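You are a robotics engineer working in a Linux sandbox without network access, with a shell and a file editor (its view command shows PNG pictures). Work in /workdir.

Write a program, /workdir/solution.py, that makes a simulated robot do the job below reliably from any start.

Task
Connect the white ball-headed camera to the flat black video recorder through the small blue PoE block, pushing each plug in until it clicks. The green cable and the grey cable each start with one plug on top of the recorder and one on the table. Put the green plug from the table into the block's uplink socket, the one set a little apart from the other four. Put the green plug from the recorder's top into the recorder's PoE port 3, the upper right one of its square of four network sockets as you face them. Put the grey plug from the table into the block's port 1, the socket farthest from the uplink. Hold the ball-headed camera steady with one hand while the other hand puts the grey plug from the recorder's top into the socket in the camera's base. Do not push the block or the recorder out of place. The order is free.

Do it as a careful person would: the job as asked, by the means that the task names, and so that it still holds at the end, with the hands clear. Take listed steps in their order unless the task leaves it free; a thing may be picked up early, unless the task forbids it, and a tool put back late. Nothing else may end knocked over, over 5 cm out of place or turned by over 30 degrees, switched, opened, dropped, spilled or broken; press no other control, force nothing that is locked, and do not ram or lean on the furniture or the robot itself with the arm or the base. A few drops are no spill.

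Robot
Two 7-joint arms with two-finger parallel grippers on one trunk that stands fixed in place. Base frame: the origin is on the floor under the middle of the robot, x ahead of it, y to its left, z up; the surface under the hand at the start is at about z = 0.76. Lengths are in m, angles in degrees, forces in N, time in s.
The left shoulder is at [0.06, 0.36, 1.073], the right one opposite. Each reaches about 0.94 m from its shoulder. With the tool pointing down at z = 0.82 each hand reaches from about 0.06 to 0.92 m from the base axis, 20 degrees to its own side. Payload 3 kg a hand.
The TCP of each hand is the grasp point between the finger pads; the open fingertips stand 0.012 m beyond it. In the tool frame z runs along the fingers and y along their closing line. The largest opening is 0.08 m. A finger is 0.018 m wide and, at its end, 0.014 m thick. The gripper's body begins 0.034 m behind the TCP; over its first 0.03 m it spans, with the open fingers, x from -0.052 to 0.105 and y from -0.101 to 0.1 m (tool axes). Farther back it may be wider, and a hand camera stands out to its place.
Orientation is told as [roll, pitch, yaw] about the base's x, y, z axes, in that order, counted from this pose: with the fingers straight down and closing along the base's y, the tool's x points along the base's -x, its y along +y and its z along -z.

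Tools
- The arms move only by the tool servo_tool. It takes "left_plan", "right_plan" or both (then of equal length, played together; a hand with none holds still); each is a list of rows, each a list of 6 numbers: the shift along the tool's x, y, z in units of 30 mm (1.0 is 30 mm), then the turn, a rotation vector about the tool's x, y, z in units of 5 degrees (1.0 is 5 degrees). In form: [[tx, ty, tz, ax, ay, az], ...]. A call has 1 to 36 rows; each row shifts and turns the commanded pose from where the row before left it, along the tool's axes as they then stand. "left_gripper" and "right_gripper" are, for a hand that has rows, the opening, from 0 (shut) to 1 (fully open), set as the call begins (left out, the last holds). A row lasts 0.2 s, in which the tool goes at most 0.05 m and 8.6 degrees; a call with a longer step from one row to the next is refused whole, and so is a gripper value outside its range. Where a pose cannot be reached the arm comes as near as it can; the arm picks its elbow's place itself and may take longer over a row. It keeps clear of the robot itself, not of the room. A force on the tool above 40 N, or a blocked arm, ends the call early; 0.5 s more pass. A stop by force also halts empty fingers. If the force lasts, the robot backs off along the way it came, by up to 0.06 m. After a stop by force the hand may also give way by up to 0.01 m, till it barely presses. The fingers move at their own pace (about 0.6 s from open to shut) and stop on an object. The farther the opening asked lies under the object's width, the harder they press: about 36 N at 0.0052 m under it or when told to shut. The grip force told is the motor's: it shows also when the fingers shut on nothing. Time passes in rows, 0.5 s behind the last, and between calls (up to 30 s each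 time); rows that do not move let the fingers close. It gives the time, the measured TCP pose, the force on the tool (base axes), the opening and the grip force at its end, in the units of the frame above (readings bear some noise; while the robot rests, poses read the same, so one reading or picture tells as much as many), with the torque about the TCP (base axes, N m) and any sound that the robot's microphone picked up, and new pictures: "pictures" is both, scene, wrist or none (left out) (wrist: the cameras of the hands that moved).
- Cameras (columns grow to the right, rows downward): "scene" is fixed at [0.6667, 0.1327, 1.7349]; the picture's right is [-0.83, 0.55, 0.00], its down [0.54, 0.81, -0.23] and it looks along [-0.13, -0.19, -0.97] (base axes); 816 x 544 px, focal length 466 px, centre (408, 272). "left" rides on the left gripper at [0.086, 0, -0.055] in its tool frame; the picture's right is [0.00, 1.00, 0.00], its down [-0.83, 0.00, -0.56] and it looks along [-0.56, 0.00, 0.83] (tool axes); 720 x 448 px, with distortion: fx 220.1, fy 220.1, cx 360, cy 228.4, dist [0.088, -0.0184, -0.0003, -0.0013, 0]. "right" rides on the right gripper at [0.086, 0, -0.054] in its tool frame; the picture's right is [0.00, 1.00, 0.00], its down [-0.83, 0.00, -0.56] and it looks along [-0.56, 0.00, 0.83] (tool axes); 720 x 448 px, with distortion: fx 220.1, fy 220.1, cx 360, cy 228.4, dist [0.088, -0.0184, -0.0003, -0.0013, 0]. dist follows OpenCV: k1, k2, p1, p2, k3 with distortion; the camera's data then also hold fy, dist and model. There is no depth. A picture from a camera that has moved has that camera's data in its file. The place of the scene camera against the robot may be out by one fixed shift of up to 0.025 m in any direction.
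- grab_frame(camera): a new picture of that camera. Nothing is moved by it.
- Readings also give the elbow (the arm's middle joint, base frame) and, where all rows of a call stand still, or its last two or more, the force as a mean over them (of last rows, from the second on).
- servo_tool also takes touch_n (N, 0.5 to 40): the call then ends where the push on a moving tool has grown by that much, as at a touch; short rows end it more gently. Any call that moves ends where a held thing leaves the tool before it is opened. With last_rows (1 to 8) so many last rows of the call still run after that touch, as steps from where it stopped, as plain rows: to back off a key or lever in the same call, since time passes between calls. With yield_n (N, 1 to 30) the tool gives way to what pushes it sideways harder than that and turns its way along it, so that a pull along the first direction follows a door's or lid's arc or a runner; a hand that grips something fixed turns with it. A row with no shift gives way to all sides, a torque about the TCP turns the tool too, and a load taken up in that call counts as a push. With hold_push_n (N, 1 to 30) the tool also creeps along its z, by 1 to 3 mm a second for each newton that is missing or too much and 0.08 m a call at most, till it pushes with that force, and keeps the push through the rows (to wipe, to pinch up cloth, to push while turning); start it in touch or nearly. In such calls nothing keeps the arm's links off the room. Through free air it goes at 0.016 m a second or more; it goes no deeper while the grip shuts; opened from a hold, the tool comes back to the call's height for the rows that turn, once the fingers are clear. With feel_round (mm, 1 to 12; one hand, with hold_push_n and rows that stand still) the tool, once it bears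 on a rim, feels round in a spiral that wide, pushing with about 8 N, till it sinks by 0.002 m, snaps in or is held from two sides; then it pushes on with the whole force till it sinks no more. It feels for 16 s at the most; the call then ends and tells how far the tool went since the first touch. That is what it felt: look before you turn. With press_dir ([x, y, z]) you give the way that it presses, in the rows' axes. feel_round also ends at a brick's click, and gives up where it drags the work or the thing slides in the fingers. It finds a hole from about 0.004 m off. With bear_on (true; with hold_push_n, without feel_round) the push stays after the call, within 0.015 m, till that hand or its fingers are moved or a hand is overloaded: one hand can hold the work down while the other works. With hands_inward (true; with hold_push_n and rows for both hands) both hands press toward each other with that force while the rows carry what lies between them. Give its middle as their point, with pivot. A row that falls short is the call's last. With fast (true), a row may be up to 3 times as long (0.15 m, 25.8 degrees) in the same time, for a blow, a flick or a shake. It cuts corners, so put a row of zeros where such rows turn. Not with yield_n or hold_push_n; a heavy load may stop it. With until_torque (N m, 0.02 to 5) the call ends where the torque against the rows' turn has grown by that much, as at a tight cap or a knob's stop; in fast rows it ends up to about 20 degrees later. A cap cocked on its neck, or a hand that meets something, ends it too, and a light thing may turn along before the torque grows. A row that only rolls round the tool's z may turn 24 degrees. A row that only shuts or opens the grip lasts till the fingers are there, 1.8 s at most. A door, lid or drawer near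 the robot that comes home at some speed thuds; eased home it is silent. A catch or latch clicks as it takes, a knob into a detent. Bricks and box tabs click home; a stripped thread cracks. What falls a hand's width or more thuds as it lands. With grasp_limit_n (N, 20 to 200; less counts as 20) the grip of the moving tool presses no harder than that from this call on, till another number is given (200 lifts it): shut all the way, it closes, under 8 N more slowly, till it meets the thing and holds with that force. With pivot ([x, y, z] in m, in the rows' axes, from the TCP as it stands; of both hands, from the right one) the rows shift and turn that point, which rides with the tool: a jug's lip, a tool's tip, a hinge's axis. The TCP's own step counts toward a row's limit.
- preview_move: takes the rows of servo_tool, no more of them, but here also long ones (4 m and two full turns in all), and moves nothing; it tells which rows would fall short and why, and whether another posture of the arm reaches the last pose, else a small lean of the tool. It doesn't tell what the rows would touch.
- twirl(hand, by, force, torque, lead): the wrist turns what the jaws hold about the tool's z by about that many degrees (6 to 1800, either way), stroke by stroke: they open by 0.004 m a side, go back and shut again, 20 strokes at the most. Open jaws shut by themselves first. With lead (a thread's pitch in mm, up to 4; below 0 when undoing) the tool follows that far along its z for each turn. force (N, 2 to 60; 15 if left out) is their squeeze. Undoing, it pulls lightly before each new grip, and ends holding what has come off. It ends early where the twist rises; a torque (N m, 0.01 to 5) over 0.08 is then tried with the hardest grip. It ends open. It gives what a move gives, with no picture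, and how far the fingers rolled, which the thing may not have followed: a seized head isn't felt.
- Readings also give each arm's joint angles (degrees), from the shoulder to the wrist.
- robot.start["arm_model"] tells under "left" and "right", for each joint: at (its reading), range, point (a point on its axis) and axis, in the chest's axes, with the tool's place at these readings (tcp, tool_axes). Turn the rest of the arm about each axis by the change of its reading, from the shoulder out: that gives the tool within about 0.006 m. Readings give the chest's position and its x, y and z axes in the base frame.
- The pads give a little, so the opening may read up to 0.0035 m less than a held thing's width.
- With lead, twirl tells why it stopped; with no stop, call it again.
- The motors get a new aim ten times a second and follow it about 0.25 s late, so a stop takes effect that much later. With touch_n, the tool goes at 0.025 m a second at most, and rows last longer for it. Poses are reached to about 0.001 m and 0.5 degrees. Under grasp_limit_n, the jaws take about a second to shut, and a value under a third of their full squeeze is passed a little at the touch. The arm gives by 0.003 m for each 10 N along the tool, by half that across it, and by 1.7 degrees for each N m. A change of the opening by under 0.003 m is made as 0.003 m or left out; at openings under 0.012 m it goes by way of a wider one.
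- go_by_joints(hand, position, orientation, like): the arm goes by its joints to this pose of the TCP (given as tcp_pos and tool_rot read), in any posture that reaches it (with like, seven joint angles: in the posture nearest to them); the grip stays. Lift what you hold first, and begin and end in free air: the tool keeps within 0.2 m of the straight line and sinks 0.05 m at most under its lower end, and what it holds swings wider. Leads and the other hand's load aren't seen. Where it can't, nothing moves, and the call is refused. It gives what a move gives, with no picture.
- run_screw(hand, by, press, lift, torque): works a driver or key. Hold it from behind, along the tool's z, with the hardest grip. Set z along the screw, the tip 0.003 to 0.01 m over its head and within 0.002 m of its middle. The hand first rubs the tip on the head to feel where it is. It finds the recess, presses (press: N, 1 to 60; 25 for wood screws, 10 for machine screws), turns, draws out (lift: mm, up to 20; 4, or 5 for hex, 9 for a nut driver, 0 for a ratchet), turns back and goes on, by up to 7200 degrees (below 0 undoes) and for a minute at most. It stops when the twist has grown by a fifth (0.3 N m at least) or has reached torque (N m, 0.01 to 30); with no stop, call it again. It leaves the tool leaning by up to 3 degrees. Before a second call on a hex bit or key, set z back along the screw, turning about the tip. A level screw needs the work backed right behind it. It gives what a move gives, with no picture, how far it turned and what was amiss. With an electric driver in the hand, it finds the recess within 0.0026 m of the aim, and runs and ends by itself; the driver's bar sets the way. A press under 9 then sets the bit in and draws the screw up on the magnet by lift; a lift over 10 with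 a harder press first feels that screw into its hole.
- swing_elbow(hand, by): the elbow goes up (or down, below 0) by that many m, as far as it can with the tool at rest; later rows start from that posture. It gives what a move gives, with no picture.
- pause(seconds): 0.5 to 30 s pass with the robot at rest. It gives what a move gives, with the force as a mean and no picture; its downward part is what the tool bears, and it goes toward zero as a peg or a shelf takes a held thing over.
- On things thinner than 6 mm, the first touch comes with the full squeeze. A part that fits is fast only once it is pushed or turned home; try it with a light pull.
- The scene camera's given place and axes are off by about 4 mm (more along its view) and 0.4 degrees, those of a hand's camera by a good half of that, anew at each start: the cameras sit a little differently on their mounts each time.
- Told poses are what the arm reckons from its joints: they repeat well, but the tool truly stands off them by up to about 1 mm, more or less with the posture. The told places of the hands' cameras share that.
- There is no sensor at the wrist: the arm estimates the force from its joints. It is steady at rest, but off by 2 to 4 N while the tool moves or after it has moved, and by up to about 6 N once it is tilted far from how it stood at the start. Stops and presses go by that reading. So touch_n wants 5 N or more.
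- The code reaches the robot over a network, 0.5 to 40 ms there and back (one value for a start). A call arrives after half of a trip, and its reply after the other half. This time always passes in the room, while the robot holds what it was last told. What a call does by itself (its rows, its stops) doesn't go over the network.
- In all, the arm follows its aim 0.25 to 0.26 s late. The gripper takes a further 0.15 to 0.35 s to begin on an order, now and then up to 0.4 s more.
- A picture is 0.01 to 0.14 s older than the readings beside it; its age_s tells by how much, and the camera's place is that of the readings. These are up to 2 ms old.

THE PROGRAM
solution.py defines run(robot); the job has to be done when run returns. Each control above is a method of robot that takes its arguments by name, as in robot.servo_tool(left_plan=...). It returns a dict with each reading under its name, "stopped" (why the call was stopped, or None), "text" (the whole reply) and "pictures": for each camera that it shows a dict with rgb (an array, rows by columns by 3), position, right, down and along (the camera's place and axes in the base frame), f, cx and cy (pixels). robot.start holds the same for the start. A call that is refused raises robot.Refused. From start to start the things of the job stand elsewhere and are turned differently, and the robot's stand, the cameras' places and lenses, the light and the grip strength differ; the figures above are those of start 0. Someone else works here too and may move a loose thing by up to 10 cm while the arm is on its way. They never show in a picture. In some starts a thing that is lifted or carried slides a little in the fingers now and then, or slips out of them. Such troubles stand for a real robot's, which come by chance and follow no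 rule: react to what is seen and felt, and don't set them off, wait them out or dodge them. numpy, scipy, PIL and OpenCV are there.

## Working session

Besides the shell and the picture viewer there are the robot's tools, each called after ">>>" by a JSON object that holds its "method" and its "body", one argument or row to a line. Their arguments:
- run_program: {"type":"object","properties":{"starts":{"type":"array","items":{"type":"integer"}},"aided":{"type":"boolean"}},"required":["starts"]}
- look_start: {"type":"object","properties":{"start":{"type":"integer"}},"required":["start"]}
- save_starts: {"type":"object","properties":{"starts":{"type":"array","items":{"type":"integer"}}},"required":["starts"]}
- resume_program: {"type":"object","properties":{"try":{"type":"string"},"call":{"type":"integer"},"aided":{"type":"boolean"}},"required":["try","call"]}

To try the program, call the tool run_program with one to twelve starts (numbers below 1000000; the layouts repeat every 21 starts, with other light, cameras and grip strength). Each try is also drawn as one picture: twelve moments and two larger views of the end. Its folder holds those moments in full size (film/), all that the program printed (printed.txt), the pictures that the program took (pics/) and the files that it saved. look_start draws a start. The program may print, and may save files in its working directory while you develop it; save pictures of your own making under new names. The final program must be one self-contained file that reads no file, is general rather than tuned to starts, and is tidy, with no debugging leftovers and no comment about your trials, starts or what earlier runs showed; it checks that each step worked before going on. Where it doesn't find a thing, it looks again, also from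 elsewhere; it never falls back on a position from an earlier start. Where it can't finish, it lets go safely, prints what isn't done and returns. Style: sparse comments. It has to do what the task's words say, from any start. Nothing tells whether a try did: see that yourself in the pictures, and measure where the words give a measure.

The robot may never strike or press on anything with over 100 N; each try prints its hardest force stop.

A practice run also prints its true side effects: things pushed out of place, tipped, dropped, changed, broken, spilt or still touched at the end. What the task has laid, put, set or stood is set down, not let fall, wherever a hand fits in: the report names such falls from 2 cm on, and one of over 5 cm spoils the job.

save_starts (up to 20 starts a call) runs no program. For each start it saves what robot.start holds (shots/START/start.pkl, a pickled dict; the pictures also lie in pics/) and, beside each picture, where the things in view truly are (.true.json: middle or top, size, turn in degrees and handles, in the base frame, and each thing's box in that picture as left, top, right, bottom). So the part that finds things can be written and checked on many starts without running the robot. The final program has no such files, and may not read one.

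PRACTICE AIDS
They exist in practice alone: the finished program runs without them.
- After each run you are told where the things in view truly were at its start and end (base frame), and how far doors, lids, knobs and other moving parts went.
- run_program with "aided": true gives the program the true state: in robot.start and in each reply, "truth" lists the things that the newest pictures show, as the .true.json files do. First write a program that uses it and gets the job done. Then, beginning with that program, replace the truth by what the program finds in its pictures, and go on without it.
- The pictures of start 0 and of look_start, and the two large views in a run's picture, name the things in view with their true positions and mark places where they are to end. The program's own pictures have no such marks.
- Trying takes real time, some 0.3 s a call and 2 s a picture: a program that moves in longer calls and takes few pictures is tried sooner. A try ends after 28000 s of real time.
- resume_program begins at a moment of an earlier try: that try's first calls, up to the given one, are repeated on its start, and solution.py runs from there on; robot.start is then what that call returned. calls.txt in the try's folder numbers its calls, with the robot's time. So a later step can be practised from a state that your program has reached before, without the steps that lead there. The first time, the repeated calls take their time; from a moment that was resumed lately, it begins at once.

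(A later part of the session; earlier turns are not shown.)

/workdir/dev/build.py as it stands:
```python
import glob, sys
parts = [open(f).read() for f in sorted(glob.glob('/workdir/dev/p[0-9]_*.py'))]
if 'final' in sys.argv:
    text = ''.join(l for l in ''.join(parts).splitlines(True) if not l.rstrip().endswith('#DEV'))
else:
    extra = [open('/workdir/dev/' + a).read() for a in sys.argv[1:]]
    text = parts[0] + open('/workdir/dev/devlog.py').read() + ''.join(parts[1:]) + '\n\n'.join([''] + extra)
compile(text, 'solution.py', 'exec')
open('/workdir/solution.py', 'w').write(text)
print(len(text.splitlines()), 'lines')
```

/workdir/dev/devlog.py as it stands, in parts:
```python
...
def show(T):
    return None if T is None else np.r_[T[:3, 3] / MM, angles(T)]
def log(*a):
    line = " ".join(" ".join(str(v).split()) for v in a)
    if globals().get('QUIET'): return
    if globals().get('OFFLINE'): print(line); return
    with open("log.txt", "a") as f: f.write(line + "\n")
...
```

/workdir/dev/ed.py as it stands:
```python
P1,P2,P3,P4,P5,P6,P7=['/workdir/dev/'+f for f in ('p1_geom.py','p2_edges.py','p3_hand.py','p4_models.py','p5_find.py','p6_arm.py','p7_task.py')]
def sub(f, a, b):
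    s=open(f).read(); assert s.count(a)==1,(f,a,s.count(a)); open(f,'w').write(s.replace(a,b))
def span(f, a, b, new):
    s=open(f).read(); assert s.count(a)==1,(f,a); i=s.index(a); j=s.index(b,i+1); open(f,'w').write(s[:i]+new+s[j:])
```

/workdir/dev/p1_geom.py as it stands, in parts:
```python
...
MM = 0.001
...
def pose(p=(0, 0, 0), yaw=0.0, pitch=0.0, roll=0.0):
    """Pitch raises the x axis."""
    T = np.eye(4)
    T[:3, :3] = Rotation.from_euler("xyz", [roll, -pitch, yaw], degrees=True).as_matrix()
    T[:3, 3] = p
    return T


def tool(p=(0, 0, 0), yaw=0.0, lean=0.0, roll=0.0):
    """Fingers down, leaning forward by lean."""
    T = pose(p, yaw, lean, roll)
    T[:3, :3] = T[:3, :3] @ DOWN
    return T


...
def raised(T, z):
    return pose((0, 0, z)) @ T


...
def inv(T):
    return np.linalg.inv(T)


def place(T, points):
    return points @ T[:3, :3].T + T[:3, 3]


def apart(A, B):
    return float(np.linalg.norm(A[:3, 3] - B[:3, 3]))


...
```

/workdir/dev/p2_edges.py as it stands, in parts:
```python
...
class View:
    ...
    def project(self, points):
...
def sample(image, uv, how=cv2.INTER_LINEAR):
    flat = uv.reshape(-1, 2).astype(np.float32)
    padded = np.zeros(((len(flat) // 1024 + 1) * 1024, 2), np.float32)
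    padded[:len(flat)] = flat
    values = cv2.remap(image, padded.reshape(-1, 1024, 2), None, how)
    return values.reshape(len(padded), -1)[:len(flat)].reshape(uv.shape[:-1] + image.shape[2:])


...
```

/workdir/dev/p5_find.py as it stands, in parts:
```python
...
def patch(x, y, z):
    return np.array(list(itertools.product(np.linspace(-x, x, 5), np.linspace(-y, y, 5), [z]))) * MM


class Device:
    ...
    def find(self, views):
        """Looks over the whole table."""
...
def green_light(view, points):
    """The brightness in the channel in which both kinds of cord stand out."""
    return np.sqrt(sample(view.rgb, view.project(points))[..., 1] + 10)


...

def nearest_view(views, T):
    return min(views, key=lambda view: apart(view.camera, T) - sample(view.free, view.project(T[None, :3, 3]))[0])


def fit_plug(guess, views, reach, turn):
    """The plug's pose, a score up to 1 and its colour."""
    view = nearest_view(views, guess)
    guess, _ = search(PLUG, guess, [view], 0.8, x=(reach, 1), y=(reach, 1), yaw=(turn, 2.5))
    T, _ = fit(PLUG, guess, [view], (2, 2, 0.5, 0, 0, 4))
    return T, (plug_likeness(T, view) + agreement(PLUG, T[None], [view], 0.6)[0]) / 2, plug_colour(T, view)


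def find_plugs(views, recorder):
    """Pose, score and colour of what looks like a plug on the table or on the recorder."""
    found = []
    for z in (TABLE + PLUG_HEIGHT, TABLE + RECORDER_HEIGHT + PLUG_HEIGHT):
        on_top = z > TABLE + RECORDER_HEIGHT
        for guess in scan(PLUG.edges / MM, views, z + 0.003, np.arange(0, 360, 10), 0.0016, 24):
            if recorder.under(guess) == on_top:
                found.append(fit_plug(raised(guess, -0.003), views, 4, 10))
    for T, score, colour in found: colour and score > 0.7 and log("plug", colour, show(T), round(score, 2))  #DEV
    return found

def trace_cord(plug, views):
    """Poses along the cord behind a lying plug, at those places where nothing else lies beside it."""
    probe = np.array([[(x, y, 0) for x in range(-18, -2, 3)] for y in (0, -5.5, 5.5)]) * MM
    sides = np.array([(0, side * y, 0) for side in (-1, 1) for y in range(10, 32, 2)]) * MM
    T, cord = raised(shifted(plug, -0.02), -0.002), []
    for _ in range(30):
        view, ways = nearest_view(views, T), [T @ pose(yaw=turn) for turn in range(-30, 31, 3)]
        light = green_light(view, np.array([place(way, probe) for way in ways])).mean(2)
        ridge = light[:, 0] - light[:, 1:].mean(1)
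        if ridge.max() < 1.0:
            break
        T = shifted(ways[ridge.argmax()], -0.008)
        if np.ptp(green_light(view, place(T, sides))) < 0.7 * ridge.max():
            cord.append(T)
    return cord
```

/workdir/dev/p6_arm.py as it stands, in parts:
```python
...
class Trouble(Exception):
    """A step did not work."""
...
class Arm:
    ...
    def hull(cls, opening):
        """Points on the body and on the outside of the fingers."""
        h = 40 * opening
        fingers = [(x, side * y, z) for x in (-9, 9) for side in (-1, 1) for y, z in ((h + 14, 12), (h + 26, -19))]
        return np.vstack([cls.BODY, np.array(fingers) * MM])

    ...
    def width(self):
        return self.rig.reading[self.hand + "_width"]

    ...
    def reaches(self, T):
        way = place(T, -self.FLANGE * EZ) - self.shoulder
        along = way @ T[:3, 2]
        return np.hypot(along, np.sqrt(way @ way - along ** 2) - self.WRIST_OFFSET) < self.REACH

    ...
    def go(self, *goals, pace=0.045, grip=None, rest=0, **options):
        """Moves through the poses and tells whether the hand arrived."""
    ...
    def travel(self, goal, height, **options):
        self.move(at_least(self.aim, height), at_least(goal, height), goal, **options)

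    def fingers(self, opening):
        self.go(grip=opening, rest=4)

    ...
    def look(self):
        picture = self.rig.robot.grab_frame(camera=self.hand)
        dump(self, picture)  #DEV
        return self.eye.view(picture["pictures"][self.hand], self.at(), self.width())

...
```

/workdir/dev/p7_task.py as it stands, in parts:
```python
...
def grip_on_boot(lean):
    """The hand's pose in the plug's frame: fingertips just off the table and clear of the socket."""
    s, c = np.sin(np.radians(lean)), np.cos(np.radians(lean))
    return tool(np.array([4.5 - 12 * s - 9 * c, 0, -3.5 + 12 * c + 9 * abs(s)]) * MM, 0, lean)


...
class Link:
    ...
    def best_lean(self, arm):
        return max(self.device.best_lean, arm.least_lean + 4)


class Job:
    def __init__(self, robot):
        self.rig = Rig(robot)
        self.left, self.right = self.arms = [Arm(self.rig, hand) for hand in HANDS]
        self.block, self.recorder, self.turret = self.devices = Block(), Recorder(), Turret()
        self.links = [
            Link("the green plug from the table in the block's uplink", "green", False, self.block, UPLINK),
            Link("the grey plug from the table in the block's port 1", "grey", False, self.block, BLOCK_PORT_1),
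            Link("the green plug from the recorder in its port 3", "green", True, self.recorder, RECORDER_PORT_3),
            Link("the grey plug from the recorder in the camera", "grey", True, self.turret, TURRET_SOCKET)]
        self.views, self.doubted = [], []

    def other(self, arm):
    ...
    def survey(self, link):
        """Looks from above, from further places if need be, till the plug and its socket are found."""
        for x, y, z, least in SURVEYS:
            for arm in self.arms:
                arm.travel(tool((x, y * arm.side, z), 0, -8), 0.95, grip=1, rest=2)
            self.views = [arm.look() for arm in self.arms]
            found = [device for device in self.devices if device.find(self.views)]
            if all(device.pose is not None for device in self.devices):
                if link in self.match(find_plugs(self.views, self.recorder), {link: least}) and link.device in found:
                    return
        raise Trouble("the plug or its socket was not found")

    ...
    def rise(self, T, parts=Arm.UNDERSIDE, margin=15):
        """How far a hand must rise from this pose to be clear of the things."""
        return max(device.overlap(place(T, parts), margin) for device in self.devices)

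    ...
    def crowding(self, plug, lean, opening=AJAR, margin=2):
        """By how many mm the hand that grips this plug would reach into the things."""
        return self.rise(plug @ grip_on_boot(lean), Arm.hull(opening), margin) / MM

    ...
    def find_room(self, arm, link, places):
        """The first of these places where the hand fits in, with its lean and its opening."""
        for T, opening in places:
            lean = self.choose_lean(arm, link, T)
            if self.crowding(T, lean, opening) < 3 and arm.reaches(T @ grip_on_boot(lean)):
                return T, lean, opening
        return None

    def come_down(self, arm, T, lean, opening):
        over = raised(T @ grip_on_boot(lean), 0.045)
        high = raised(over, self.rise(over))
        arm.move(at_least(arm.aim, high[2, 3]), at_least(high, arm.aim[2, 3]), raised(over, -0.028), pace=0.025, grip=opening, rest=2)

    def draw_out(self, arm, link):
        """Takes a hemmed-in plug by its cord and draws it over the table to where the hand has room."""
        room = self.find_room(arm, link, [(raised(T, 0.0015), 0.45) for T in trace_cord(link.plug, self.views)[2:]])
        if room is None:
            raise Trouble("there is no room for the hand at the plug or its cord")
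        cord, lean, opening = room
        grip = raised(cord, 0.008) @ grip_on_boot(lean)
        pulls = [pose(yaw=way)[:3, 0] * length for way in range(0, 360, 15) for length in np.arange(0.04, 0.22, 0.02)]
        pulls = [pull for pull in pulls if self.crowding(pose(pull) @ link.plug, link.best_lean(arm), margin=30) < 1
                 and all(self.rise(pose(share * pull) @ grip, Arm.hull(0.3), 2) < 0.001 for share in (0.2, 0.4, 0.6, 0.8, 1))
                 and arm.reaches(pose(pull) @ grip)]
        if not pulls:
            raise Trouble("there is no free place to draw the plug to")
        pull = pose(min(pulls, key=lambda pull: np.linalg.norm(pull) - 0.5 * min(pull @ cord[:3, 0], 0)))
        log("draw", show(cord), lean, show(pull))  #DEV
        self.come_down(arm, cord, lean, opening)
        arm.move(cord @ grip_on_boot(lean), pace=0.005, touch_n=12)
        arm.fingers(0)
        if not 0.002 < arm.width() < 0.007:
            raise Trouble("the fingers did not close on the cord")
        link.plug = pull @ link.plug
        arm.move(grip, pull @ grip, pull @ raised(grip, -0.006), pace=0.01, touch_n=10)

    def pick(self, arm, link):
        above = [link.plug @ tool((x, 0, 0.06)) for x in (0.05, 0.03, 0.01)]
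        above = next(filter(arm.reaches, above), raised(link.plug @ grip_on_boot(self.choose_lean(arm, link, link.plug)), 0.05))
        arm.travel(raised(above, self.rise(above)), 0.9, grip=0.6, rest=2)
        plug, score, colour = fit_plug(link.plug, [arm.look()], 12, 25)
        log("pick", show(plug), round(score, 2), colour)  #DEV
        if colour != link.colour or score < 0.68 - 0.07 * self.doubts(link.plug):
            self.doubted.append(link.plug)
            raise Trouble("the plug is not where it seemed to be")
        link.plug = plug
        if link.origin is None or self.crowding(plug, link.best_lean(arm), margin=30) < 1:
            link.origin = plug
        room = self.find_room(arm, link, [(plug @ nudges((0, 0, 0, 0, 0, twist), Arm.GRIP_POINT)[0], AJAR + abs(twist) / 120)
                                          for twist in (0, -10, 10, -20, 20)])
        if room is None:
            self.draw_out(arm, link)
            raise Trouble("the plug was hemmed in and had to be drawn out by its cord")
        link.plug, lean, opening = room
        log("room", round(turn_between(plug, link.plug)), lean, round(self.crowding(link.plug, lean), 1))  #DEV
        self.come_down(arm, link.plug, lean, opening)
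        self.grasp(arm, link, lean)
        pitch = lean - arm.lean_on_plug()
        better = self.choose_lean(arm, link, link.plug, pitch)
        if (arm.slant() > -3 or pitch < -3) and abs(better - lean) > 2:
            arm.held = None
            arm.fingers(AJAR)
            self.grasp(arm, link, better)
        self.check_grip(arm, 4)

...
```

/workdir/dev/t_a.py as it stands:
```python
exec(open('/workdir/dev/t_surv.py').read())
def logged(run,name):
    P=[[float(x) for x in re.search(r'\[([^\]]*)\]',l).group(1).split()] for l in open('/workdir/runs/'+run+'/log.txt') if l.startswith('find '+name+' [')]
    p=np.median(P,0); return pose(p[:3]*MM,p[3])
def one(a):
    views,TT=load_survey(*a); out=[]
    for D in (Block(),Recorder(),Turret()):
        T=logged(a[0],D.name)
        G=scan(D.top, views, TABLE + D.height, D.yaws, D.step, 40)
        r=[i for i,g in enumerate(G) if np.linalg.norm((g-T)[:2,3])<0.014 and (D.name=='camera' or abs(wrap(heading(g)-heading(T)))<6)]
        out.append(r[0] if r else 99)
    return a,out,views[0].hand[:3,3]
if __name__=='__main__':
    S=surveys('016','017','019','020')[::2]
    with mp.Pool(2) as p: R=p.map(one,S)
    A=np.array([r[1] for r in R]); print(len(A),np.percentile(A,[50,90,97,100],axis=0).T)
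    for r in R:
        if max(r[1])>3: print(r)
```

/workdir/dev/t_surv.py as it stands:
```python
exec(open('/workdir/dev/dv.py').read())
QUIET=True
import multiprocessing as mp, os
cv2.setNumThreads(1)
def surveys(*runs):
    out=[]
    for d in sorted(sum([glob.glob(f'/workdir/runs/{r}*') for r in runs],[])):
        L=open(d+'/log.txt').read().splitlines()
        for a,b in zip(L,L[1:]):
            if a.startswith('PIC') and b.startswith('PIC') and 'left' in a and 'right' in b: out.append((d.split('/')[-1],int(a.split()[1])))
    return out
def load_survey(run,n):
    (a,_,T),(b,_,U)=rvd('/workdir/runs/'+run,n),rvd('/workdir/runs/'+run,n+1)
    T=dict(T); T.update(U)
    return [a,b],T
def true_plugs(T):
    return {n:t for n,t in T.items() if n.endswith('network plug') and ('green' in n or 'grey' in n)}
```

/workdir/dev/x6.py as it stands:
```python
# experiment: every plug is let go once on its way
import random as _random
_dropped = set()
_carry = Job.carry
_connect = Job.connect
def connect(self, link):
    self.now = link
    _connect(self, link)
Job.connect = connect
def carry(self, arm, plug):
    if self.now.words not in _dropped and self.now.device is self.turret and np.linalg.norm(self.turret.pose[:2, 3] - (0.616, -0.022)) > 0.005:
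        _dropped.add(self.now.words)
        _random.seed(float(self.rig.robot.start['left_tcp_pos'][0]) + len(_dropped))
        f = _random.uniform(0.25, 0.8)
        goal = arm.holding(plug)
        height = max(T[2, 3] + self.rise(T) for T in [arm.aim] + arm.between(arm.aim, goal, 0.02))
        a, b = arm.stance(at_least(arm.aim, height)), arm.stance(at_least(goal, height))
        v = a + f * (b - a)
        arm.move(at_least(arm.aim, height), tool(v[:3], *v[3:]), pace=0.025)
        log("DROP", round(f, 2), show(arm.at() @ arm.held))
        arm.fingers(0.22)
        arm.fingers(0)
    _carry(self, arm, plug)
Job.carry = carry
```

```bash
cd /workdir/dev; python3 - <<'EOF'
exec(open('/workdir/dev/ed.py').read())
sub(P5,"def trace_cord(plug, views):","def trace_cord(plug, view):")
sub(P5,"view, ways = nearest_view(views, T), [T @ pose(yaw=turn) for turn in range(-30, 31, 3)]","ways = [T @ pose(yaw=turn) for turn in range(-30, 31, 3)]")
sub(P5,'''def nearest_view(views, T):
    return min(views, key=lambda view: apart(view.camera, T) - sample(view.free, view.project(T[None, :3, 3]))[0])


''','')
sub(P5,'''a score up to 1 and its colour."""
    view = nearest_view(views, guess)
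''','''a score up to 1 and its colour, from the nearest picture that shows the place."""
    view = min(views, key=lambda view: apart(view.camera, guess) - sample(view.free, view.project(guess[None, :3, 3]))[0])
''')
sub(P5,"0.0016, 24)","0.0016, 30)")
sub(P7,"        self.views, self.doubted = [], []\n","        self.doubted = []\n")
sub(P7,'''            self.views = [arm.look() for arm in self.arms]
            found = [device for device in self.devices if device.find(self.views)]
''','''            views = [arm.look() for arm in self.arms]
            found = [device for device in self.devices if device.find(views)]
''')
sub(P7,"find_plugs(self.views, self.recorder)","find_plugs(views, self.recorder)")
span(P7,"    def draw_out(self","    def pick(self",'''    def draw_out(self, arm, link):
        """Takes a hemmed-in plug by its cord and draws it over the table to where the hand has room."""
        arm.travel(link.plug @ tool((-0.07, 0, 0.17), 0, -8), 0.9, rest=2)
        view = arm.look()
        room = self.find_room(arm, link, [(raised(T, 0.002), 0.45) for T in trace_cord(link.plug, view)[2:]])
        if room is None:
            raise Trouble("there is no room for the hand at the plug or its cord")
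        cord, lean, opening = room
        lifted = raised(cord, 0.018) @ grip_on_boot(lean)

        def drawback(pull):
            plug = pose(pull) @ link.plug
            blocked = max(self.rise(pose(share * pull) @ lifted, Arm.hull(0.3), 5) for share in (0.2, 0.4, 0.6, 0.8, 1))
            hemmed = self.crowding(plug, link.best_lean(arm), margin=30) * MM
            litter = np.ptp(green_light(view, place(plug, patch(24, 10, 0))))
            against_cord = max(-pull @ cord[:3, 0], 0)
            return (np.linalg.norm(pull) + 0.5 * against_cord + 0.01 * litter + 10 * hemmed + 100 * blocked
                    + (not arm.reaches(pose(pull) @ lifted)))
        pull = pose(min((pose(yaw=way)[:3, 0] * length for way in range(0, 360, 15) for length in np.arange(0.04, 0.22, 0.02)), key=drawback))
        log("draw", show(cord), lean, show(pull), round(drawback(pull[:3, 3]), 3))  #DEV
        self.come_down(arm, cord, lean, opening)
        arm.go(cord @ grip_on_boot(lean), pace=0.005, touch_n=12)
        arm.fingers(0)
        if not 0.002 < arm.width() < 0.007:
            raise Trouble("the fingers did not close on the cord")
        arm.go(lifted, pull @ lifted, pace=0.01, touch_n=10)
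        link.plug = arm.aim @ inv(lifted) @ link.plug
        arm.go(raised(arm.aim, -0.015), pace=0.005, touch_n=8)

''')
EOF
cd ..; awk '/connect.*camera/{n++} n==3' runs/023_start1/log.txt | grep "^PUSH\|^track\|^centre\|^hold\|^grip" | cut -c1-130
```

```text
grip 15 -2.0 4.8 -3.0
hold [592.82 -21.2 759.45 174.32 -0. 0. ] 1.0 20
track camera [656.34 -27.55 770.5 174.4 -0.11 -0. ] 0.84 2
grip 15 1.6 5.1 -0.5
track camera [656.56 -27.58 770.73 174.4 -0.13 0.01] 0.8 3
centre [0.11 0.29] 1.0
grip 15 1.7 5.1 -0.5
PUSH 4 nose [ 3.54 0.51 -1.04] reached 3.5 lag 0.5 shoved 0.0 F [-4.31 -1.13 -0.71] 0
PUSH 8 nose [ 5.56 0.97 -0.94] reached 5.6 lag 2.4 shoved 0.0 F [-8.16 0.3 -2.52] 0
PUSH 14 nose [ 8.25 2.24 -0.84] reached 8.2 lag 5.8 shoved 0.0 F [-15.46 -0.11 -3.43] 0
track camera [655.58 -28.81 770.58 172.89 -0.09 -0.03] 0.89 2
grip 15 1.3 5.1 -0.5
track camera [656.03 -28.75 770.93 173.01 -0.13 -0.05] 0.86 3
centre [0.45 0.18] 1.0
grip 15 1.6 5.1 -0.5
PUSH 4 nose [ 3.16 0.18 -0.26] reached 3.2 lag 0.8 shoved 0.0 F [-1.35 -0.47 -0.2 ] 0
PUSH 8 nose [ 4.81 0.71 -0.46] reached 4.8 lag 3.2 shoved 0.0 F [-7.17 -1.48 -3.52] 0
track camera [655.83 -30.03 770.96 172.01 -0.07 -0. ] 0.88 2
grip 15 1.3 5.1 -0.5
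track camera [655.88 -30.04 771. 171.99 -0.07 0.01] 0.87 3
centre [ 0.08 -0.27] 1.0
grip 15 1.5 5.1 -0.5
PUSH 4 nose [ 4.16 0.2 -1.22] reached 4.2 lag -0.2 shoved 0.0 F [1.12 0.66 2.2 ] 0
PUSH 8 nose [ 7.61 0.79 -1.02] reached 7.6 lag 0.4 shoved 0.0 F [-0.51 0.74 0.3 ] 0
PUSH 14 nose [14.04 0.18 -0.76] reached 14.0 lag -0.0 shoved 0.0 F [-0.71 -0.71 -0. ] 0
PUSH 15 nose [14.94 0.1 -1.06] reached 14.9 lag 0.1 shoved 0.0 F [ 0.96 -1.08 -0.3 ] 1
```

```bash
cd /workdir/dev
python3 build.py x6.py; cp p*.py bak/; time python3 t_a.py | cut -c1-200 | head -12
```

```text
1206 lines
142 [[ 0.   0.   0.   5. ]
 [ 0.   0.9 99.  99. ]
 [ 0.   1.   3.  23. ]]
(('016_start26', 11), [0, 99, 0], array([0.62, 0.21, 1.  ]))
(('016_start26', 28), [0, 99, 3], array([0.62, 0.21, 1.  ]))
(('017_start33', 8), [0, 14, 1], array([0.62, 0.21, 1.  ]))
(('017_start33', 33), [0, 9, 0], array([0.62, 0.21, 1.  ]))
(('017_start33', 45), [0, 11, 1], array([0.62, 0.21, 1.  ]))
(('017_start33', 57), [0, 9, 1], array([0.62, 0.21, 1.  ]))
(('017_start33', 69), [0, 9, 1], array([0.62, 0.21, 1.  ]))
(('017_start33', 81), [0, 6, 1], array([0.62, 0.21, 1.  ]))
(('019_start1', 78), [5, 0, 23], array([0.72, 0.33, 0.95]))
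real	1m14.689s
user	2m23.557s
sys	0m3.117s
```

>>> {"method": "run_program", "body": {
  "starts": [42,12,9,3,16],
  "aided": true
}}

```text
start 42: the program ran to its end; ended at 453 s after 243 calls; force stops 0; side effects: poe block was pushed out of place; picture: runs/024_start42/film.png
truly, at the start (base frame, m): second green network plug middle [0.72, 0.13, 0.765], turned -90.0 degrees; poe block uplink port middle [0.843, 0.159, 0.774], turned -90.0 degrees; first green network plug middle [0.691, -0.356, 0.813], turned -55.0 degrees; second grey network plug middle [0.691, 0.24, 0.765], turned -90.0 degrees; first poe block port middle [0.843, 0.249, 0.774], turned -90.0 degrees; turret camera middle [0.616, -0.022, 0.776], turned -85.0 degrees; first grey network plug middle [0.67, -0.23, 0.812], turned -90.0 degrees; turret camera network port middle [0.572, -0.026, 0.771], turned -85.0 degrees; recorder poe adapter lead middle [0.541, 0.317, 0.765]; camera adapter lead middle [0.584, 0.321, 0.771]; recorder poe power plug middle [0.5, 0.36, 0.765], turned 180.0 degrees; grey network cable middle [0.56, -0.194, 0.772]; camera power plug middle [0.67, 0.34, 0.765], turned 180.0 degrees; first grey network plug latch middle [0.684, -0.23, 0.816], turned to -0.0 degrees (shut 0.0, open 8.0); turret camera head middle [0.623, -0.021, 0.817], turned to -0.0 degrees (shut 0.0, open 60.0); recorder poe adapter middle [0.58, 0.474, 0.809], turned -90.0 degrees
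truly, at the end (base frame, m): second green network plug middle [0.714, 0.15, 0.773], turned -80.0 degrees; poe block uplink port middle [0.731, 0.153, 0.774], turned -80.0 degrees; first green network plug middle [0.61, -0.304, 0.79], turned -55.0 degrees; third poe port middle [0.625, -0.294, 0.791], turned -55.0 degrees; second grey network plug middle [0.699, 0.238, 0.773], turned -80.0 degrees; first poe block port middle [0.716, 0.241, 0.774], turned -80.0 degrees; turret camera middle [0.617, -0.022, 0.776], turned -85.0 degrees; first grey network plug middle [0.555, -0.027, 0.77], turned -85.0 degrees; turret camera network port middle [0.572, -0.026, 0.771], turned -85.0 degrees; first left outlet switch middle [0.536, 0.49, 0.801], turned to 12.0 degrees (shut -12.0, open 12.0); recorder poe adapter middle [0.58, 0.474, 0.809], turned -90.0 degrees; recorder poe power plug middle [0.5, 0.36, 0.765], turned 180.0 degrees; recorder poe adapter lead middle [0.541, 0.317, 0.765]; camera adapter lead middle [0.585, 0.321, 0.77]; second left outlet switch middle [0.676, 0.49, 0.801], turned to 12.0 degrees (shut -12.0, open 12.0); camera power plug middle [0.67, 0.34, 0.765], turned 180.0 degrees
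truly, parts that move: first grey network plug latch turns from 0 (shut) to 8 (open) degrees: -0 at the start, -0 to 3.7 on the way, -0 at the end; turret camera head turns from 0 (shut) to 60 (open) degrees: -0 at the start, -0 to -0 on the way, -0 at the end; first green network plug latch turns from 0 (shut) to 8 (open) degrees: -0 at the start, -0 to -0 on the way, -0 at the end; second grey network plug latch turns from 0 (shut) to 8 (open) degrees: -0 at the start, -0 to 6.7 on the way, -0 at the end; second green network plug latch turns from 0 (shut) to 8 (open) degrees: -0 at the start, -0 to -0 on the way, -0 at the end; first blue network plug latch turns from 0 (shut) to 8 (open) degrees: -0 at the start, -0 to -0 on the way, -0 at the end; second blue network plug latch turns from 0 (shut) to 8 (open) degrees: -0 at the start, -0 to -0 on the way, -0 at the end; first left outlet switch turns from -12 (shut) to 12 (open) degrees: 12 at the start, 12 to 12 on the way, 12 at the end
Trouble with the grey plug from the table in the block's port 1: the PoE block is no longer where it was.
Trouble with the grey plug from the recorder in the camera: the plug slipped out of the fingers.
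Trouble with the grey plug from the table in the block's port 1: the plug sits badly in the fingers.
Trouble with the grey plug from the recorder in the camera: the plug was hemmed in and had to be drawn out by its cord.

start 12: the program ran to its end; ended at 747 s after 389 calls; force stops 0; side effects: none; picture: runs/024_start12/film.png
truly, at the start (base frame, m): second green network plug middle [0.82, 0.18, 0.765], turned -90.0 degrees; poe block uplink port middle [0.943, 0.209, 0.774], turned -90.0 degrees; first green network plug middle [0.792, -0.306, 0.813], turned -55.0 degrees; third poe port middle [0.725, -0.244, 0.791], turned -55.0 degrees; second grey network plug middle [0.79, 0.29, 0.765], turned -90.0 degrees; first poe block port middle [0.943, 0.299, 0.774], turned -90.0 degrees; turret camera middle [0.71, 0.02, 0.776], turned -90.0 degrees; first grey network plug middle [0.77, -0.18, 0.812], turned -90.0 degrees; turret camera network port middle [0.666, 0.02, 0.771], turned -90.0 degrees; recorder poe adapter lead middle [0.641, 0.367, 0.765]; recorder poe power plug middle [0.6, 0.41, 0.765], turned 180.0 degrees; camera adapter lead middle [0.69, 0.373, 0.771]; turret camera head middle [0.717, 0.02, 0.817], turned to -0.0 degrees (shut 0.0, open 60.0); second grey network plug latch middle [0.804, 0.29, 0.77], turned to -0.0 degrees (shut 0.0, open 8.0); recorder poe adapter middle [0.68, 0.524, 0.809], turned -90.0 degrees; first left outlet switch middle [0.636, 0.54, 0.801], turned to 12.0 degrees (shut -12.0, open 12.0)
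truly, at the end (base frame, m): second green network plug middle [0.817, 0.199, 0.766], turned -71.0 degrees; poe block uplink port middle [0.957, 0.207, 0.774], turned -84.0 degrees; first green network plug middle [0.71, -0.254, 0.79], turned -55.0 degrees; second grey network plug middle [0.93, 0.295, 0.773], turned -84.0 degrees; first poe block port middle [0.948, 0.297, 0.774], turned -84.0 degrees; turret camera middle [0.71, 0.02, 0.776], turned -90.0 degrees; first grey network plug middle [0.648, 0.02, 0.77], turned -90.0 degrees; turret camera network port middle [0.666, 0.02, 0.771], turned -90.0 degrees; recorder poe power plug middle [0.6, 0.41, 0.765], turned 180.0 degrees; first left outlet switch middle [0.636, 0.54, 0.801], turned to 12.0 degrees (shut -12.0, open 12.0); recorder poe adapter lead middle [0.641, 0.367, 0.765]; recorder poe adapter middle [0.68, 0.524, 0.809], turned -90.0 degrees; camera adapter lead middle [0.69, 0.373, 0.771]; camera power plug middle [0.77, 0.39, 0.765], turned 180.0 degrees; second left outlet switch middle [0.776, 0.54, 0.801], turned to 12.0 degrees (shut -12.0, open 12.0); camera lead splitter middle [0.455, -0.76, 0.765], turned -90.0 degrees
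truly, parts that move: turret camera head turns from 0 (shut) to 60 (open) degrees: -0 at the start, -0.1 to 0.1 on the way, -0.1 at the end; second grey network plug latch turns from 0 (shut) to 8 (open) degrees: -0 at the start, -0 to -0 on the way, -0 at the end; first left outlet switch turns from -12 (shut) to 12 (open) degrees: 12 at the start, 12 to 12 on the way, 12 at the end; second green network plug latch turns from 0 (shut) to 8 (open) degrees: -0 at the start, -0 to -0 on the way, -0 at the end; first grey network plug latch turns from 0 (shut) to 8 (open) degrees: -0 at the start, -0 to 3.1 on the way, -0 at the end; first green network plug latch turns from 0 (shut) to 8 (open) degrees: -0 at the start, -0 to 5.9 on the way, -0 at the end; first blue network plug latch turns from 0 (shut) to 8 (open) degrees: -0 at the start, -0 to -0 on the way, -0 at the end; second blue network plug latch turns from 0 (shut) to 8 (open) degrees: -0 at the start, -0 to -0 on the way, -0 at the end
Trouble with the green plug from the table in the block's uplink: the plug sits badly in the fingers.
Trouble with the grey plug from the recorder in the camera: the plug slipped out of the fingers.
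Trouble with the green plug from the table in the block's uplink: the plug sits badly in the fingers.
Trouble with the grey plug from the recorder in the camera: the plug was hemmed in and had to be drawn out by its cord.
Trouble with the green plug from the table in the block's uplink: the plug did not go in.
Trouble with the grey plug from the recorder in the camera: the plug sits badly in the fingers.
Trouble with the green plug from the table in the block's uplink: the plug sits badly in the fingers.
Trouble with the green plug from the table in the block's uplink: no hand reaches both the plug and its socket.
Trouble with the green plug from the table in the block's uplink: no hand reaches both the plug and its socket.
Trouble with the green plug from the table in the block's uplink: the plug sits badly in the fingers.
Trouble with the green plug from the table in the block's uplink: no hand reaches both the plug and its socket.
NOT done: the green plug from the table in the block's uplink

start 9: the program ran to its end; ended at 606 s after 249 calls; force stops 0; side effects: grey plug a was not pressed home; picture: runs/024_start9/film.png
truly, at the start (base frame, m): second green network plug middle [0.77, 0.18, 0.765], turned -90.0 degrees; poe block uplink port middle [0.893, 0.209, 0.774], turned -90.0 degrees; first green network plug middle [0.742, -0.306, 0.813], turned -55.0 degrees; second grey network plug middle [0.74, 0.29, 0.765], turned -90.0 degrees; first poe block port middle [0.893, 0.299, 0.774], turned -90.0 degrees; turret camera middle [0.66, 0.02, 0.776], turned -90.0 degrees; first grey network plug middle [0.72, -0.18, 0.812], turned -90.0 degrees; turret camera network port middle [0.616, 0.02, 0.771], turned -90.0 degrees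; recorder poe adapter lead middle [0.591, 0.367, 0.765]; camera adapter lead middle [0.64, 0.373, 0.771]; turret camera head middle [0.667, 0.02, 0.817], turned to -0.0 degrees (shut 0.0, open 60.0); recorder poe power plug middle [0.55, 0.41, 0.765], turned 180.0 degrees; first grey network plug latch middle [0.733, -0.18, 0.816], turned to -0.0 degrees (shut 0.0, open 8.0); camera power plug middle [0.72, 0.39, 0.765], turned 180.0 degrees; grey network cable middle [0.67, 0.0, 0.768]; recorder poe adapter middle [0.63, 0.524, 0.809], turned -90.0 degrees
truly, at the end (base frame, m): second green network plug middle [0.877, 0.209, 0.773], turned -89.0 degrees; poe block uplink port middle [0.895, 0.209, 0.774], turned -89.0 degrees; first green network plug middle [0.66, -0.254, 0.79], turned -55.0 degrees; second grey network plug middle [0.876, 0.299, 0.773], turned -89.0 degrees; first poe block port middle [0.893, 0.299, 0.774], turned -89.0 degrees; turret camera middle [0.66, 0.02, 0.776], turned -90.0 degrees; first grey network plug middle [0.587, -0.078, 0.767], turned -89.0 degrees; turret camera network port middle [0.616, 0.02, 0.771], turned -90.0 degrees; recorder poe power plug middle [0.55, 0.41, 0.765], turned 180.0 degrees; first left outlet switch middle [0.586, 0.54, 0.801], turned to 12.0 degrees (shut -12.0, open 12.0); recorder poe adapter middle [0.63, 0.524, 0.809], turned -90.0 degrees; recorder poe adapter lead middle [0.591, 0.367, 0.765]; camera adapter lead middle [0.64, 0.373, 0.771]; camera power plug middle [0.72, 0.39, 0.765], turned 180.0 degrees; second left outlet switch middle [0.726, 0.54, 0.801], turned to 12.0 degrees (shut -12.0, open 12.0); camera adapter middle [0.77, 0.528, 0.805], turned -90.0 degrees
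truly, parts that move: turret camera head turns from 0 (shut) to 60 (open) degrees: -0 at the start, -0 to -0 on the way, -0 at the end; first grey network plug latch turns from 0 (shut) to 8 (open) degrees: -0 at the start, -0 to -0 on the way, -0 at the end; first green network plug latch turns from 0 (shut) to 8 (open) degrees: -0 at the start, -0 to -0 on the way, -0 at the end; second grey network plug latch turns from 0 (shut) to 8 (open) degrees: -0 at the start, -0 to -0 on the way, -0 at the end; second green network plug latch turns from 0 (shut) to 8 (open) degrees: -0 at the start, -0 to -0 on the way, -0 at the end; first blue network plug latch turns from 0 (shut) to 8 (open) degrees: -0 at the start, -0 to -0 on the way, -0 at the end; second blue network plug latch turns from 0 (shut) to 8 (open) degrees: -0 at the start, -0 to -0 on the way, -0 at the end; second left outlet switch turns from -12 (shut) to 12 (open) degrees: 12 at the start, 12 to 12 on the way, 12 at the end
Trouble with the grey plug from the recorder in the camera: the plug slipped out of the fingers.
Trouble with the grey plug from the recorder in the camera: the plug was hemmed in and had to be drawn out by its cord.
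Trouble with the grey plug from the recorder in the camera: the plug or its socket was not found.
Trouble with the grey plug from the recorder in the camera: the plug is not where it seemed to be.
Trouble with the grey plug from the recorder in the camera: the plug or its socket was not found.
Trouble with the grey plug from the recorder in the camera: the plug or its socket was not found.
Trouble with the grey plug from the recorder in the camera: the plug or its socket was not found.
Trouble with the grey plug from the recorder in the camera: the plug or its socket was not found.
NOT done: the grey plug from the recorder in the camera

start 3: the program ran to its end; ended at 547 s after 258 calls; force stops 0; side effects: none; picture: runs/024_start3/film.png
truly, at the start (base frame, m): second green network plug middle [0.77, 0.18, 0.765], turned -90.0 degrees; poe block uplink port middle [0.893, 0.209, 0.774], turned -90.0 degrees; first green network plug middle [0.741, -0.306, 0.813], turned -55.0 degrees; third poe port middle [0.675, -0.244, 0.791], turned -55.0 degrees; second grey network plug middle [0.74, 0.29, 0.765], turned -90.0 degrees; first poe block port middle [0.893, 0.299, 0.774], turned -90.0 degrees; turret camera middle [0.68, 0.029, 0.776], turned -80.0 degrees; first grey network plug middle [0.72, -0.18, 0.812], turned -90.0 degrees; turret camera network port middle [0.637, 0.021, 0.771], turned -80.0 degrees; grey network cable middle [0.608, -0.144, 0.769]; first grey network plug latch middle [0.733, -0.18, 0.816], turned to -0.0 degrees (shut 0.0, open 8.0); recorder poe adapter lead middle [0.591, 0.367, 0.765]; recorder poe power plug middle [0.55, 0.41, 0.765], turned 180.0 degrees; camera adapter lead middle [0.634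, 0.372, 0.771]; first green network plug latch middle [0.752, -0.298, 0.819], turned to -0.0 degrees (shut 0.0, open 8.0); turret camera head middle [0.687, 0.03, 0.817], turned to -0.0 degrees (shut 0.0, open 60.0)
truly, at the end (base frame, m): second green network plug middle [0.876, 0.209, 0.773], turned -90.0 degrees; poe block uplink port middle [0.893, 0.209, 0.774], turned -90.0 degrees; first green network plug middle [0.66, -0.254, 0.79], turned -55.0 degrees; third poe port middle [0.675, -0.244, 0.791], turned -55.0 degrees; second grey network plug middle [0.875, 0.299, 0.773], turned -90.0 degrees; first poe block port middle [0.893, 0.299, 0.774], turned -90.0 degrees; turret camera middle [0.68, 0.029, 0.776], turned -80.0 degrees; first grey network plug middle [0.585, -0.016, 0.767], turned -61.0 degrees; turret camera network port middle [0.637, 0.021, 0.771], turned -80.0 degrees; recorder poe power plug middle [0.55, 0.41, 0.765], turned 180.0 degrees; first left outlet switch middle [0.586, 0.54, 0.801], turned to 12.0 degrees (shut -12.0, open 12.0); recorder poe adapter middle [0.63, 0.524, 0.809], turned -90.0 degrees; recorder poe adapter lead middle [0.591, 0.367, 0.765]; camera adapter lead middle [0.634, 0.372, 0.771]; camera power plug middle [0.72, 0.39, 0.765], turned 180.0 degrees; second left outlet switch middle [0.726, 0.54, 0.801], turned to 12.0 degrees (shut -12.0, open 12.0)
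truly, parts that move: first grey network plug latch turns from 0 (shut) to 8 (open) degrees: -0 at the start, -0 to -0 on the way, -0 at the end; first green network plug latch turns from 0 (shut) to 8 (open) degrees: -0 at the start, -0 to -0 on the way, -0 at the end; turret camera head turns from 0 (shut) to 60 (open) degrees: -0 at the start, -0 to -0 on the way, -0 at the end; second grey network plug latch turns from 0 (shut) to 8 (open) degrees: -0 at the start, -0 to -0 on the way, -0 at the end; second green network plug latch turns from 0 (shut) to 8 (open) degrees: -0 at the start, -0 to 2.4 on the way, -0 at the end; first blue network plug latch turns from 0 (shut) to 8 (open) degrees: -0 at the start, -0 to -0 on the way, -0 at the end; second blue network plug latch turns from 0 (shut) to 8 (open) degrees: -0 at the start, -0 to -0 on the way, -0 at the end; first left outlet switch turns from -12 (shut) to 12 (open) degrees: 12 at the start, 12 to 12 on the way, 12 at the end
Trouble with the grey plug from the recorder in the camera: the plug slipped out of the fingers.
Trouble with the grey plug from the recorder in the camera: the plug was hemmed in and had to be drawn out by its cord.
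Trouble with the grey plug from the recorder in the camera: the plug sits badly in the fingers.
Trouble with the grey plug from the recorder in the camera: the plug sits badly in the fingers.
Trouble with the grey plug from the recorder in the camera: the plug sits badly in the fingers.
Trouble with the grey plug from the recorder in the camera: the plug sits badly in the fingers.
Trouble with the grey plug from the recorder in the camera: the plug sits badly in the fingers.
Trouble with the grey plug from the recorder in the camera: the plug sits badly in the fingers.
NOT done: the grey plug from the recorder in the camera

start 16: the program ran to its end; ended at 762 s after 315 calls; force stops 2, the hardest at 40 N; side effects: none; picture: runs/024_start16/film.png
truly, at the start (base frame, m): second green network plug middle [0.72, 0.18, 0.765], turned -90.0 degrees; poe block uplink port middle [0.843, 0.209, 0.774], turned -90.0 degrees; first green network plug middle [0.692, -0.306, 0.813], turned -55.0 degrees; third poe port middle [0.625, -0.244, 0.791], turned -55.0 degrees; second grey network plug middle [0.69, 0.29, 0.765], turned -90.0 degrees; first poe block port middle [0.843, 0.299, 0.774], turned -90.0 degrees; turret camera middle [0.61, 0.02, 0.776], turned -90.0 degrees; first grey network plug middle [0.67, -0.18, 0.812], turned -90.0 degrees; turret camera network port middle [0.566, 0.02, 0.771], turned -90.0 degrees; first grey network plug latch middle [0.683, -0.18, 0.816], turned to -0.0 degrees (shut 0.0, open 8.0); first green network plug latch middle [0.702, -0.298, 0.818], turned to -0.0 degrees (shut 0.0, open 8.0); second grey network plug latch middle [0.704, 0.29, 0.77], turned to -0.0 degrees (shut 0.0, open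 8.0); second green network plug latch middle [0.733, 0.18, 0.77], turned to -0.0 degrees (shut 0.0, open 8.0); turret camera head middle [0.617, 0.02, 0.817], turned to -0.0 degrees (shut 0.0, open 60.0); camera adapter lead middle [0.59, 0.373, 0.771]; green network cable middle [0.759, -0.128, 0.79]
truly, at the end (base frame, m): second green network plug middle [0.827, 0.209, 0.773], turned -90.0 degrees; poe block uplink port middle [0.844, 0.209, 0.774], turned -90.0 degrees; first green network plug middle [0.61, -0.254, 0.79], turned -55.0 degrees; third poe port middle [0.625, -0.244, 0.791], turned -55.0 degrees; second grey network plug middle [0.69, 0.29, 0.765], turned -90.0 degrees; first poe block port middle [0.844, 0.299, 0.774], turned -90.0 degrees; turret camera middle [0.61, 0.02, 0.776], turned -90.0 degrees; first grey network plug middle [0.548, 0.021, 0.77], turned -90.0 degrees; turret camera network port middle [0.565, 0.021, 0.771], turned -90.0 degrees; recorder poe power plug middle [0.5, 0.41, 0.765], turned 180.0 degrees; first left outlet switch middle [0.536, 0.54, 0.801], turned to 12.0 degrees (shut -12.0, open 12.0); recorder poe adapter middle [0.58, 0.524, 0.809], turned -90.0 degrees; recorder poe adapter lead middle [0.541, 0.367, 0.765]; camera adapter lead middle [0.59, 0.373, 0.771]; camera power plug middle [0.67, 0.39, 0.765], turned 180.0 degrees; second left outlet switch middle [0.676, 0.54, 0.801], turned to 12.0 degrees (shut -12.0, open 12.0)
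truly, parts that move: first grey network plug latch turns from 0 (shut) to 8 (open) degrees: -0 at the start, -0 to 3.7 on the way, -0 at the end; first green network plug latch turns from 0 (shut) to 8 (open) degrees: -0 at the start, -0 to -0 on the way, -0 at the end; second grey network plug latch turns from 0 (shut) to 8 (open) degrees: -0 at the start, -0 to -0 on the way, -0 at the end; second green network plug latch turns from 0 (shut) to 8 (open) degrees: -0 at the start, -0 to -0 on the way, -0 at the end; turret camera head turns from 0 (shut) to 60 (open) degrees: -0 at the start, -0.1 to 0.3 on the way, 0.1 at the end; first blue network plug latch turns from 0 (shut) to 8 (open) degrees: -0 at the start, -0 to -0 on the way, -0 at the end; second blue network plug latch turns from 0 (shut) to 8 (open) degrees: -0 at the start, -0 to -0 on the way, -0 at the end; first left outlet switch turns from -12 (shut) to 12 (open) degrees: 12 at the start, 12 to 12 on the way, 12 at the end
Trouble with the grey plug from the table in the block's port 1: the plug is not where it seemed to be.
Trouble with the grey plug from the recorder in the camera: the plug slipped out of the fingers.
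Trouble with the grey plug from the table in the block's port 1: the plug is not where it seemed to be.
Trouble with the grey plug from the recorder in the camera: the fingers did not close on the cord.
Trouble with the grey plug from the table in the block's port 1: the plug is not where it seemed to be.
Trouble with the grey plug from the recorder in the camera: the plug was hemmed in and had to be drawn out by its cord.
Trouble with the grey plug from the table in the block's port 1: the plug is not where it seemed to be.
Trouble with the grey plug from the recorder in the camera: the plug sits badly in the fingers.
Trouble with the grey plug from the table in the block's port 1: the plug is not where it seemed to be.
Trouble with the grey plug from the recorder in the camera: the plug sits badly in the fingers.
Trouble with the grey plug from the table in the block's port 1: the plug is not where it seemed to be.
Trouble with the grey plug from the table in the block's port 1: the plug or its socket was not found.
Trouble with the grey plug from the table in the block's port 1: the plug or its socket was not found.
NOT done: the grey plug from the table in the block's port 1
```

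```bash
cd /workdir
awk '/connect.*port 1/{n++} n==1' runs/024_start42/log.txt | grep -v "^plug\|\[ 450\|^PIC.*\] *$" | head -22 | sed 's/err.*F/F/' | cut -c1-170; grep "^find PoE" runs/024_start42/log.txt | cut -c1-70; grep "^PIC" runs/024_start42/log.txt | grep "block port" | sed -n 1,12p | cut -c1-150
```

```text
connect the grey plug from the table in the block's port 1 left 14
go left 69.8 [739.1 238.9 824.94 -0.71 -0. -0. ] F [ 1.6 0.6 -0.4] 0.0478 0.0    
pick [689.9 240.28 764.08 0.1 -0. -0. ] 0.94 grey
room 0 14 0.0
go left 72.8 [682.76 240.26 791.4 0.1 14. -0. ] F [-0.8 0.1 0.9] 0.0278 0.1    
grasp 14
go left 74.8 [682.76 240.26 774.4 0.1 14. -0. ] F [-1.8 1.9 1.2] 0.0278 0.1    
go left 76.5 [682.74 240.26 774.35 0.05 13.95 0.02] F [-1.7 -0.3 -1.8] 0.0124 38.9    
held [-0. -0.3 0.29 -0.07 0.02 -0. ] nose [-0. -0.32 0.3 ] 0.76 1.0
grip 4 -9.8 4.7 -3.8
go left 79.5 [772.04 249.58 823.37 0.24 13.78 0. ] F [-2.9 0.6 -1. ] 0.0122 38.9    
go left 81.0 [780.07 224.59 823.37 0.24 13.78 0. ] F [-1. 1.6 -0.4] 0.0122 39.4    
held [ 0.14 0.4 -1.13 -0.03 4.21 0. ] nose [0.08 0.39 0.52] 0.63 0.8
go left 83.2 [780.71 274.19 824.99 0.27 9.57 0.01] F [-0.6 0.6 -0.2] 0.0122 38.8    
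held [-0.01 0.02 0.02 -0.01 0.11 0. ] nose [-0.01 0.01 0.06] 0.67 0.73
track PoE block [835.66 248.9 773.36 -0.18 -0.02 -0.06] 0.91 2
grip 4 -5.5 4.7 -1.7
go left 85.6 [795.01 248.9 784.81 0.04 9.43 -0.05] F [-0.3 2.4 -0.5] 0.0122 38.9    
held [-0.01 -0.04 -0.03 -0. 0.18 0. ] nose [-0.01 -0.04 0.04] 0.7 0.79
track PoE block [835.38 248.97 773.59 -0.1 -0.07 0. ] 0.88 3
centre [-0.09 0.19] 1.0
grip 4 -5.3 4.7 -1.6
find PoE block [871.1 202.01 761.56 0.12 -0. 0. ] 0.84
find PoE block [871.49 202.41 762.14 0.07 0. 0. ] 0.89
find PoE block [749. 201.22 761.28 9.52 -0. 0. ] 0.82
find PoE block [749.18 201.29 761.52 9.63 -0. 0. ] 0.87
find PoE block [749.17 201.34 761.39 9.57 -0. 0. ] 0.88
find PoE block [751.79 200.06 761.08 8.69 -0. 0. ] 0.88
find PoE block [751.86 199.72 761.38 8.79 -0. 0. ] 0.88
find PoE block [752.62 200.96 761.66 9.71 -0. 0. ] 0.87
PIC 15 left [('second grey plug', [787, 224, 810], 0, 102), ('first poe block port', [844, 249, 774], 0, 90)]
PIC 16 left [('second grey plug', [787, 274, 811], 0, 98), ('first poe block port', [844, 249, 774], 0, 90)]
PIC 17 left [('second grey plug', [801, 248, 771], 0, 98), ('first poe block port', [844, 249, 774], 0, 90)]
PIC 18 left [('second grey plug', [817, 249, 771], 0, 97), ('first poe block port', [845, 249, 774], -1, 90)]
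PIC 19 left [('second grey plug', [822, 249, 771], 0, 97), ('first poe block port', [845, 249, 774], -1, 90), ('poe block power plug', [893, 275, 776]
PIC 20 left [('second grey plug', [828, 249, 771], 0, 97), ('first poe block port', [847, 249, 774], -2, 90), ('poe block power plug', [895, 274, 776]
PIC 21 left [('second grey plug', [830, 249, 771], 0, 97), ('first poe block port', [848, 249, 774], -2, 90), ('poe block power plug', [896, 273, 776]
PIC 22 left [('second grey plug', [833, 249, 771], 0, 97), ('first poe block port', [850, 249, 774], -3, 90), ('poe block power plug', [898, 273, 776]
PIC 23 left [('second grey plug', [834, 248, 770], 0, 97), ('first poe block port', [851, 248, 774], -3, 90), ('poe block power plug', [900, 272, 776]
PIC 24 left [('second grey plug', [796, 227, 806], -3, 82), ('first poe block port', [815, 226, 805], 2, 76), ('poe block power plug', [860, 256, 798]
PIC 25 left [('second grey plug', [798, 276, 804], -3, 75), ('first poe block port', [818, 275, 800], -2, 69)]
PIC 39 left [('second grey plug', [687, 241, 773], -1, 89), ('first poe block port', [713, 242, 774], 10, 90), ('poe block power plug', [755, 276, 776
```

```bash
cd /workdir; awk '/connect.*port 1/{n++} n==1' runs/024_start42/log.txt | grep -v "^plug\|\[ 450\|^PIC" | sed -n 23,44p | cut -c1-250
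```

```text
go left 86.8 [803.78 248.83 786.01 0.13 9.2 0.02] err [ 0.42 0.07 -0.01] 0.1 F [-1.6 0.6 -0.9] 0.0122 39.1    
go left 88.5 [810.77 248.82 784.3 0.13 9.2 0.02] err [ 0.23 0.18 -0.1 ] 0.3 F [-0.6 2.7 -1. ] 0.0122 38.7    
PUSH 4 nose [ 4.19 0.24 -1.4 ] reached 2.9 lag -0.2 shoved 1.3 F [-0.6 2.7 -1. ] 0
go left 90.1 [816.09 248.81 784.3 0.13 9.2 0.02] err [-0.29 0.09 -0.2 ] 0.2 F [-1.9 1.5 0. ] 0.0122 39.0    
PUSH 8 nose [ 9.01 0.12 -1.45] reached 8.0 lag 0.3 shoved 1.0 F [-1.9 1.5 -0. ] 0
go left 91.9 [821.78 248.8 783.59 0.13 9.2 0.02] err [-0.08 0.2 0.81] 0.3 F [-3.9 2. 0. ] 0.0122 38.7    
PUSH 14 nose [14.89 0.21 -1.19] reached 12.1 lag 0.1 shoved 2.8 F [-3.9 1.99 -0. ] 0
go left 93.3 [824.61 248.8 783.59 0.13 9.2 0.02] err [-0.31 0.1 0.91] 0.3 F [-4.4 1.1 0.9] 0.0122 39.2    
PUSH 15 nose [17.49 0.11 -1.09] reached 13.1 lag 0.3 shoved 4.3 F [-4.4 1.09 0.89] 0
go left 94.7 [827.11 248.79 783.58 0.13 9.2 0.02] err [-0.51 0.01 0.82] 0.3 F [-4.3 0.3 1.1] 0.0122 39.2    
PUSH 16 nose [19.76 -0.01 -1.23] reached 14.4 lag 0.6 shoved 5.4 F [-4.3 0.29 1.09] 0
go left 96.1 [829.15 248.79 783.58 0.13 9.2 0.02] err [-0.85 0.01 0.42] 0.3 F [-4.3 0.7 1.2] 0.0122 38.9    
PUSH 17 nose [21.49 -0.06 -1.58] reached 14.4 lag 0.9 shoved 7.1 F [-4.3 0.69 1.19] 0
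go left 97.5 [826.3 248.81 784.01 0. 9. 0. ] err [ 0.6 -0.11 -0.01] 0.2 F [-0.1 -2.2 -0.4] 0.0122 39.1    
go left 100.2 [794.77 248.85 784.32 0.13 9.2 0.02] err [ 0.93 0.15 -0.02] 0.2 F [1.9 0.3 0.8] 0.0122 38.9    
go left 102.1 [790.67 226.6 822.11 -2.71 9.2 0.01] err [ 0.23 0.4 -0.31] 0.2 F [-1.7 2.2 -4. ] 0.0122 39.1    
held [ -0.4 0.05 -1.85 0.02 -18.04 0.01] nose [-1.51 0.06 -8.82] 0.57 0.82
go left 104.3 [789.72 276.66 821.53 -2.7 27.24 -0.07] err [0.08 0.54 0.17] 0.3 F [-0.4 1.8 -2.6] 0.012 38.7    
held [ 0.02 0.4 -2.46 -0.05 2.52 0. ] nose [-0. 0.38 -1.47] 0.46 0.57
track PoE block [857.88 235.48 776.57 -10.7 -0.02 0.03] 0.21 2
TROUBLE the PoE block is no longer where it was
go left 107.5 [682.76 240.26 799.4 0.1 14. -0. ] err [-0.06 0.24 0.5 ] 0.1 F [-2.9 -0.2 0. ] 0.012 39.1    
```

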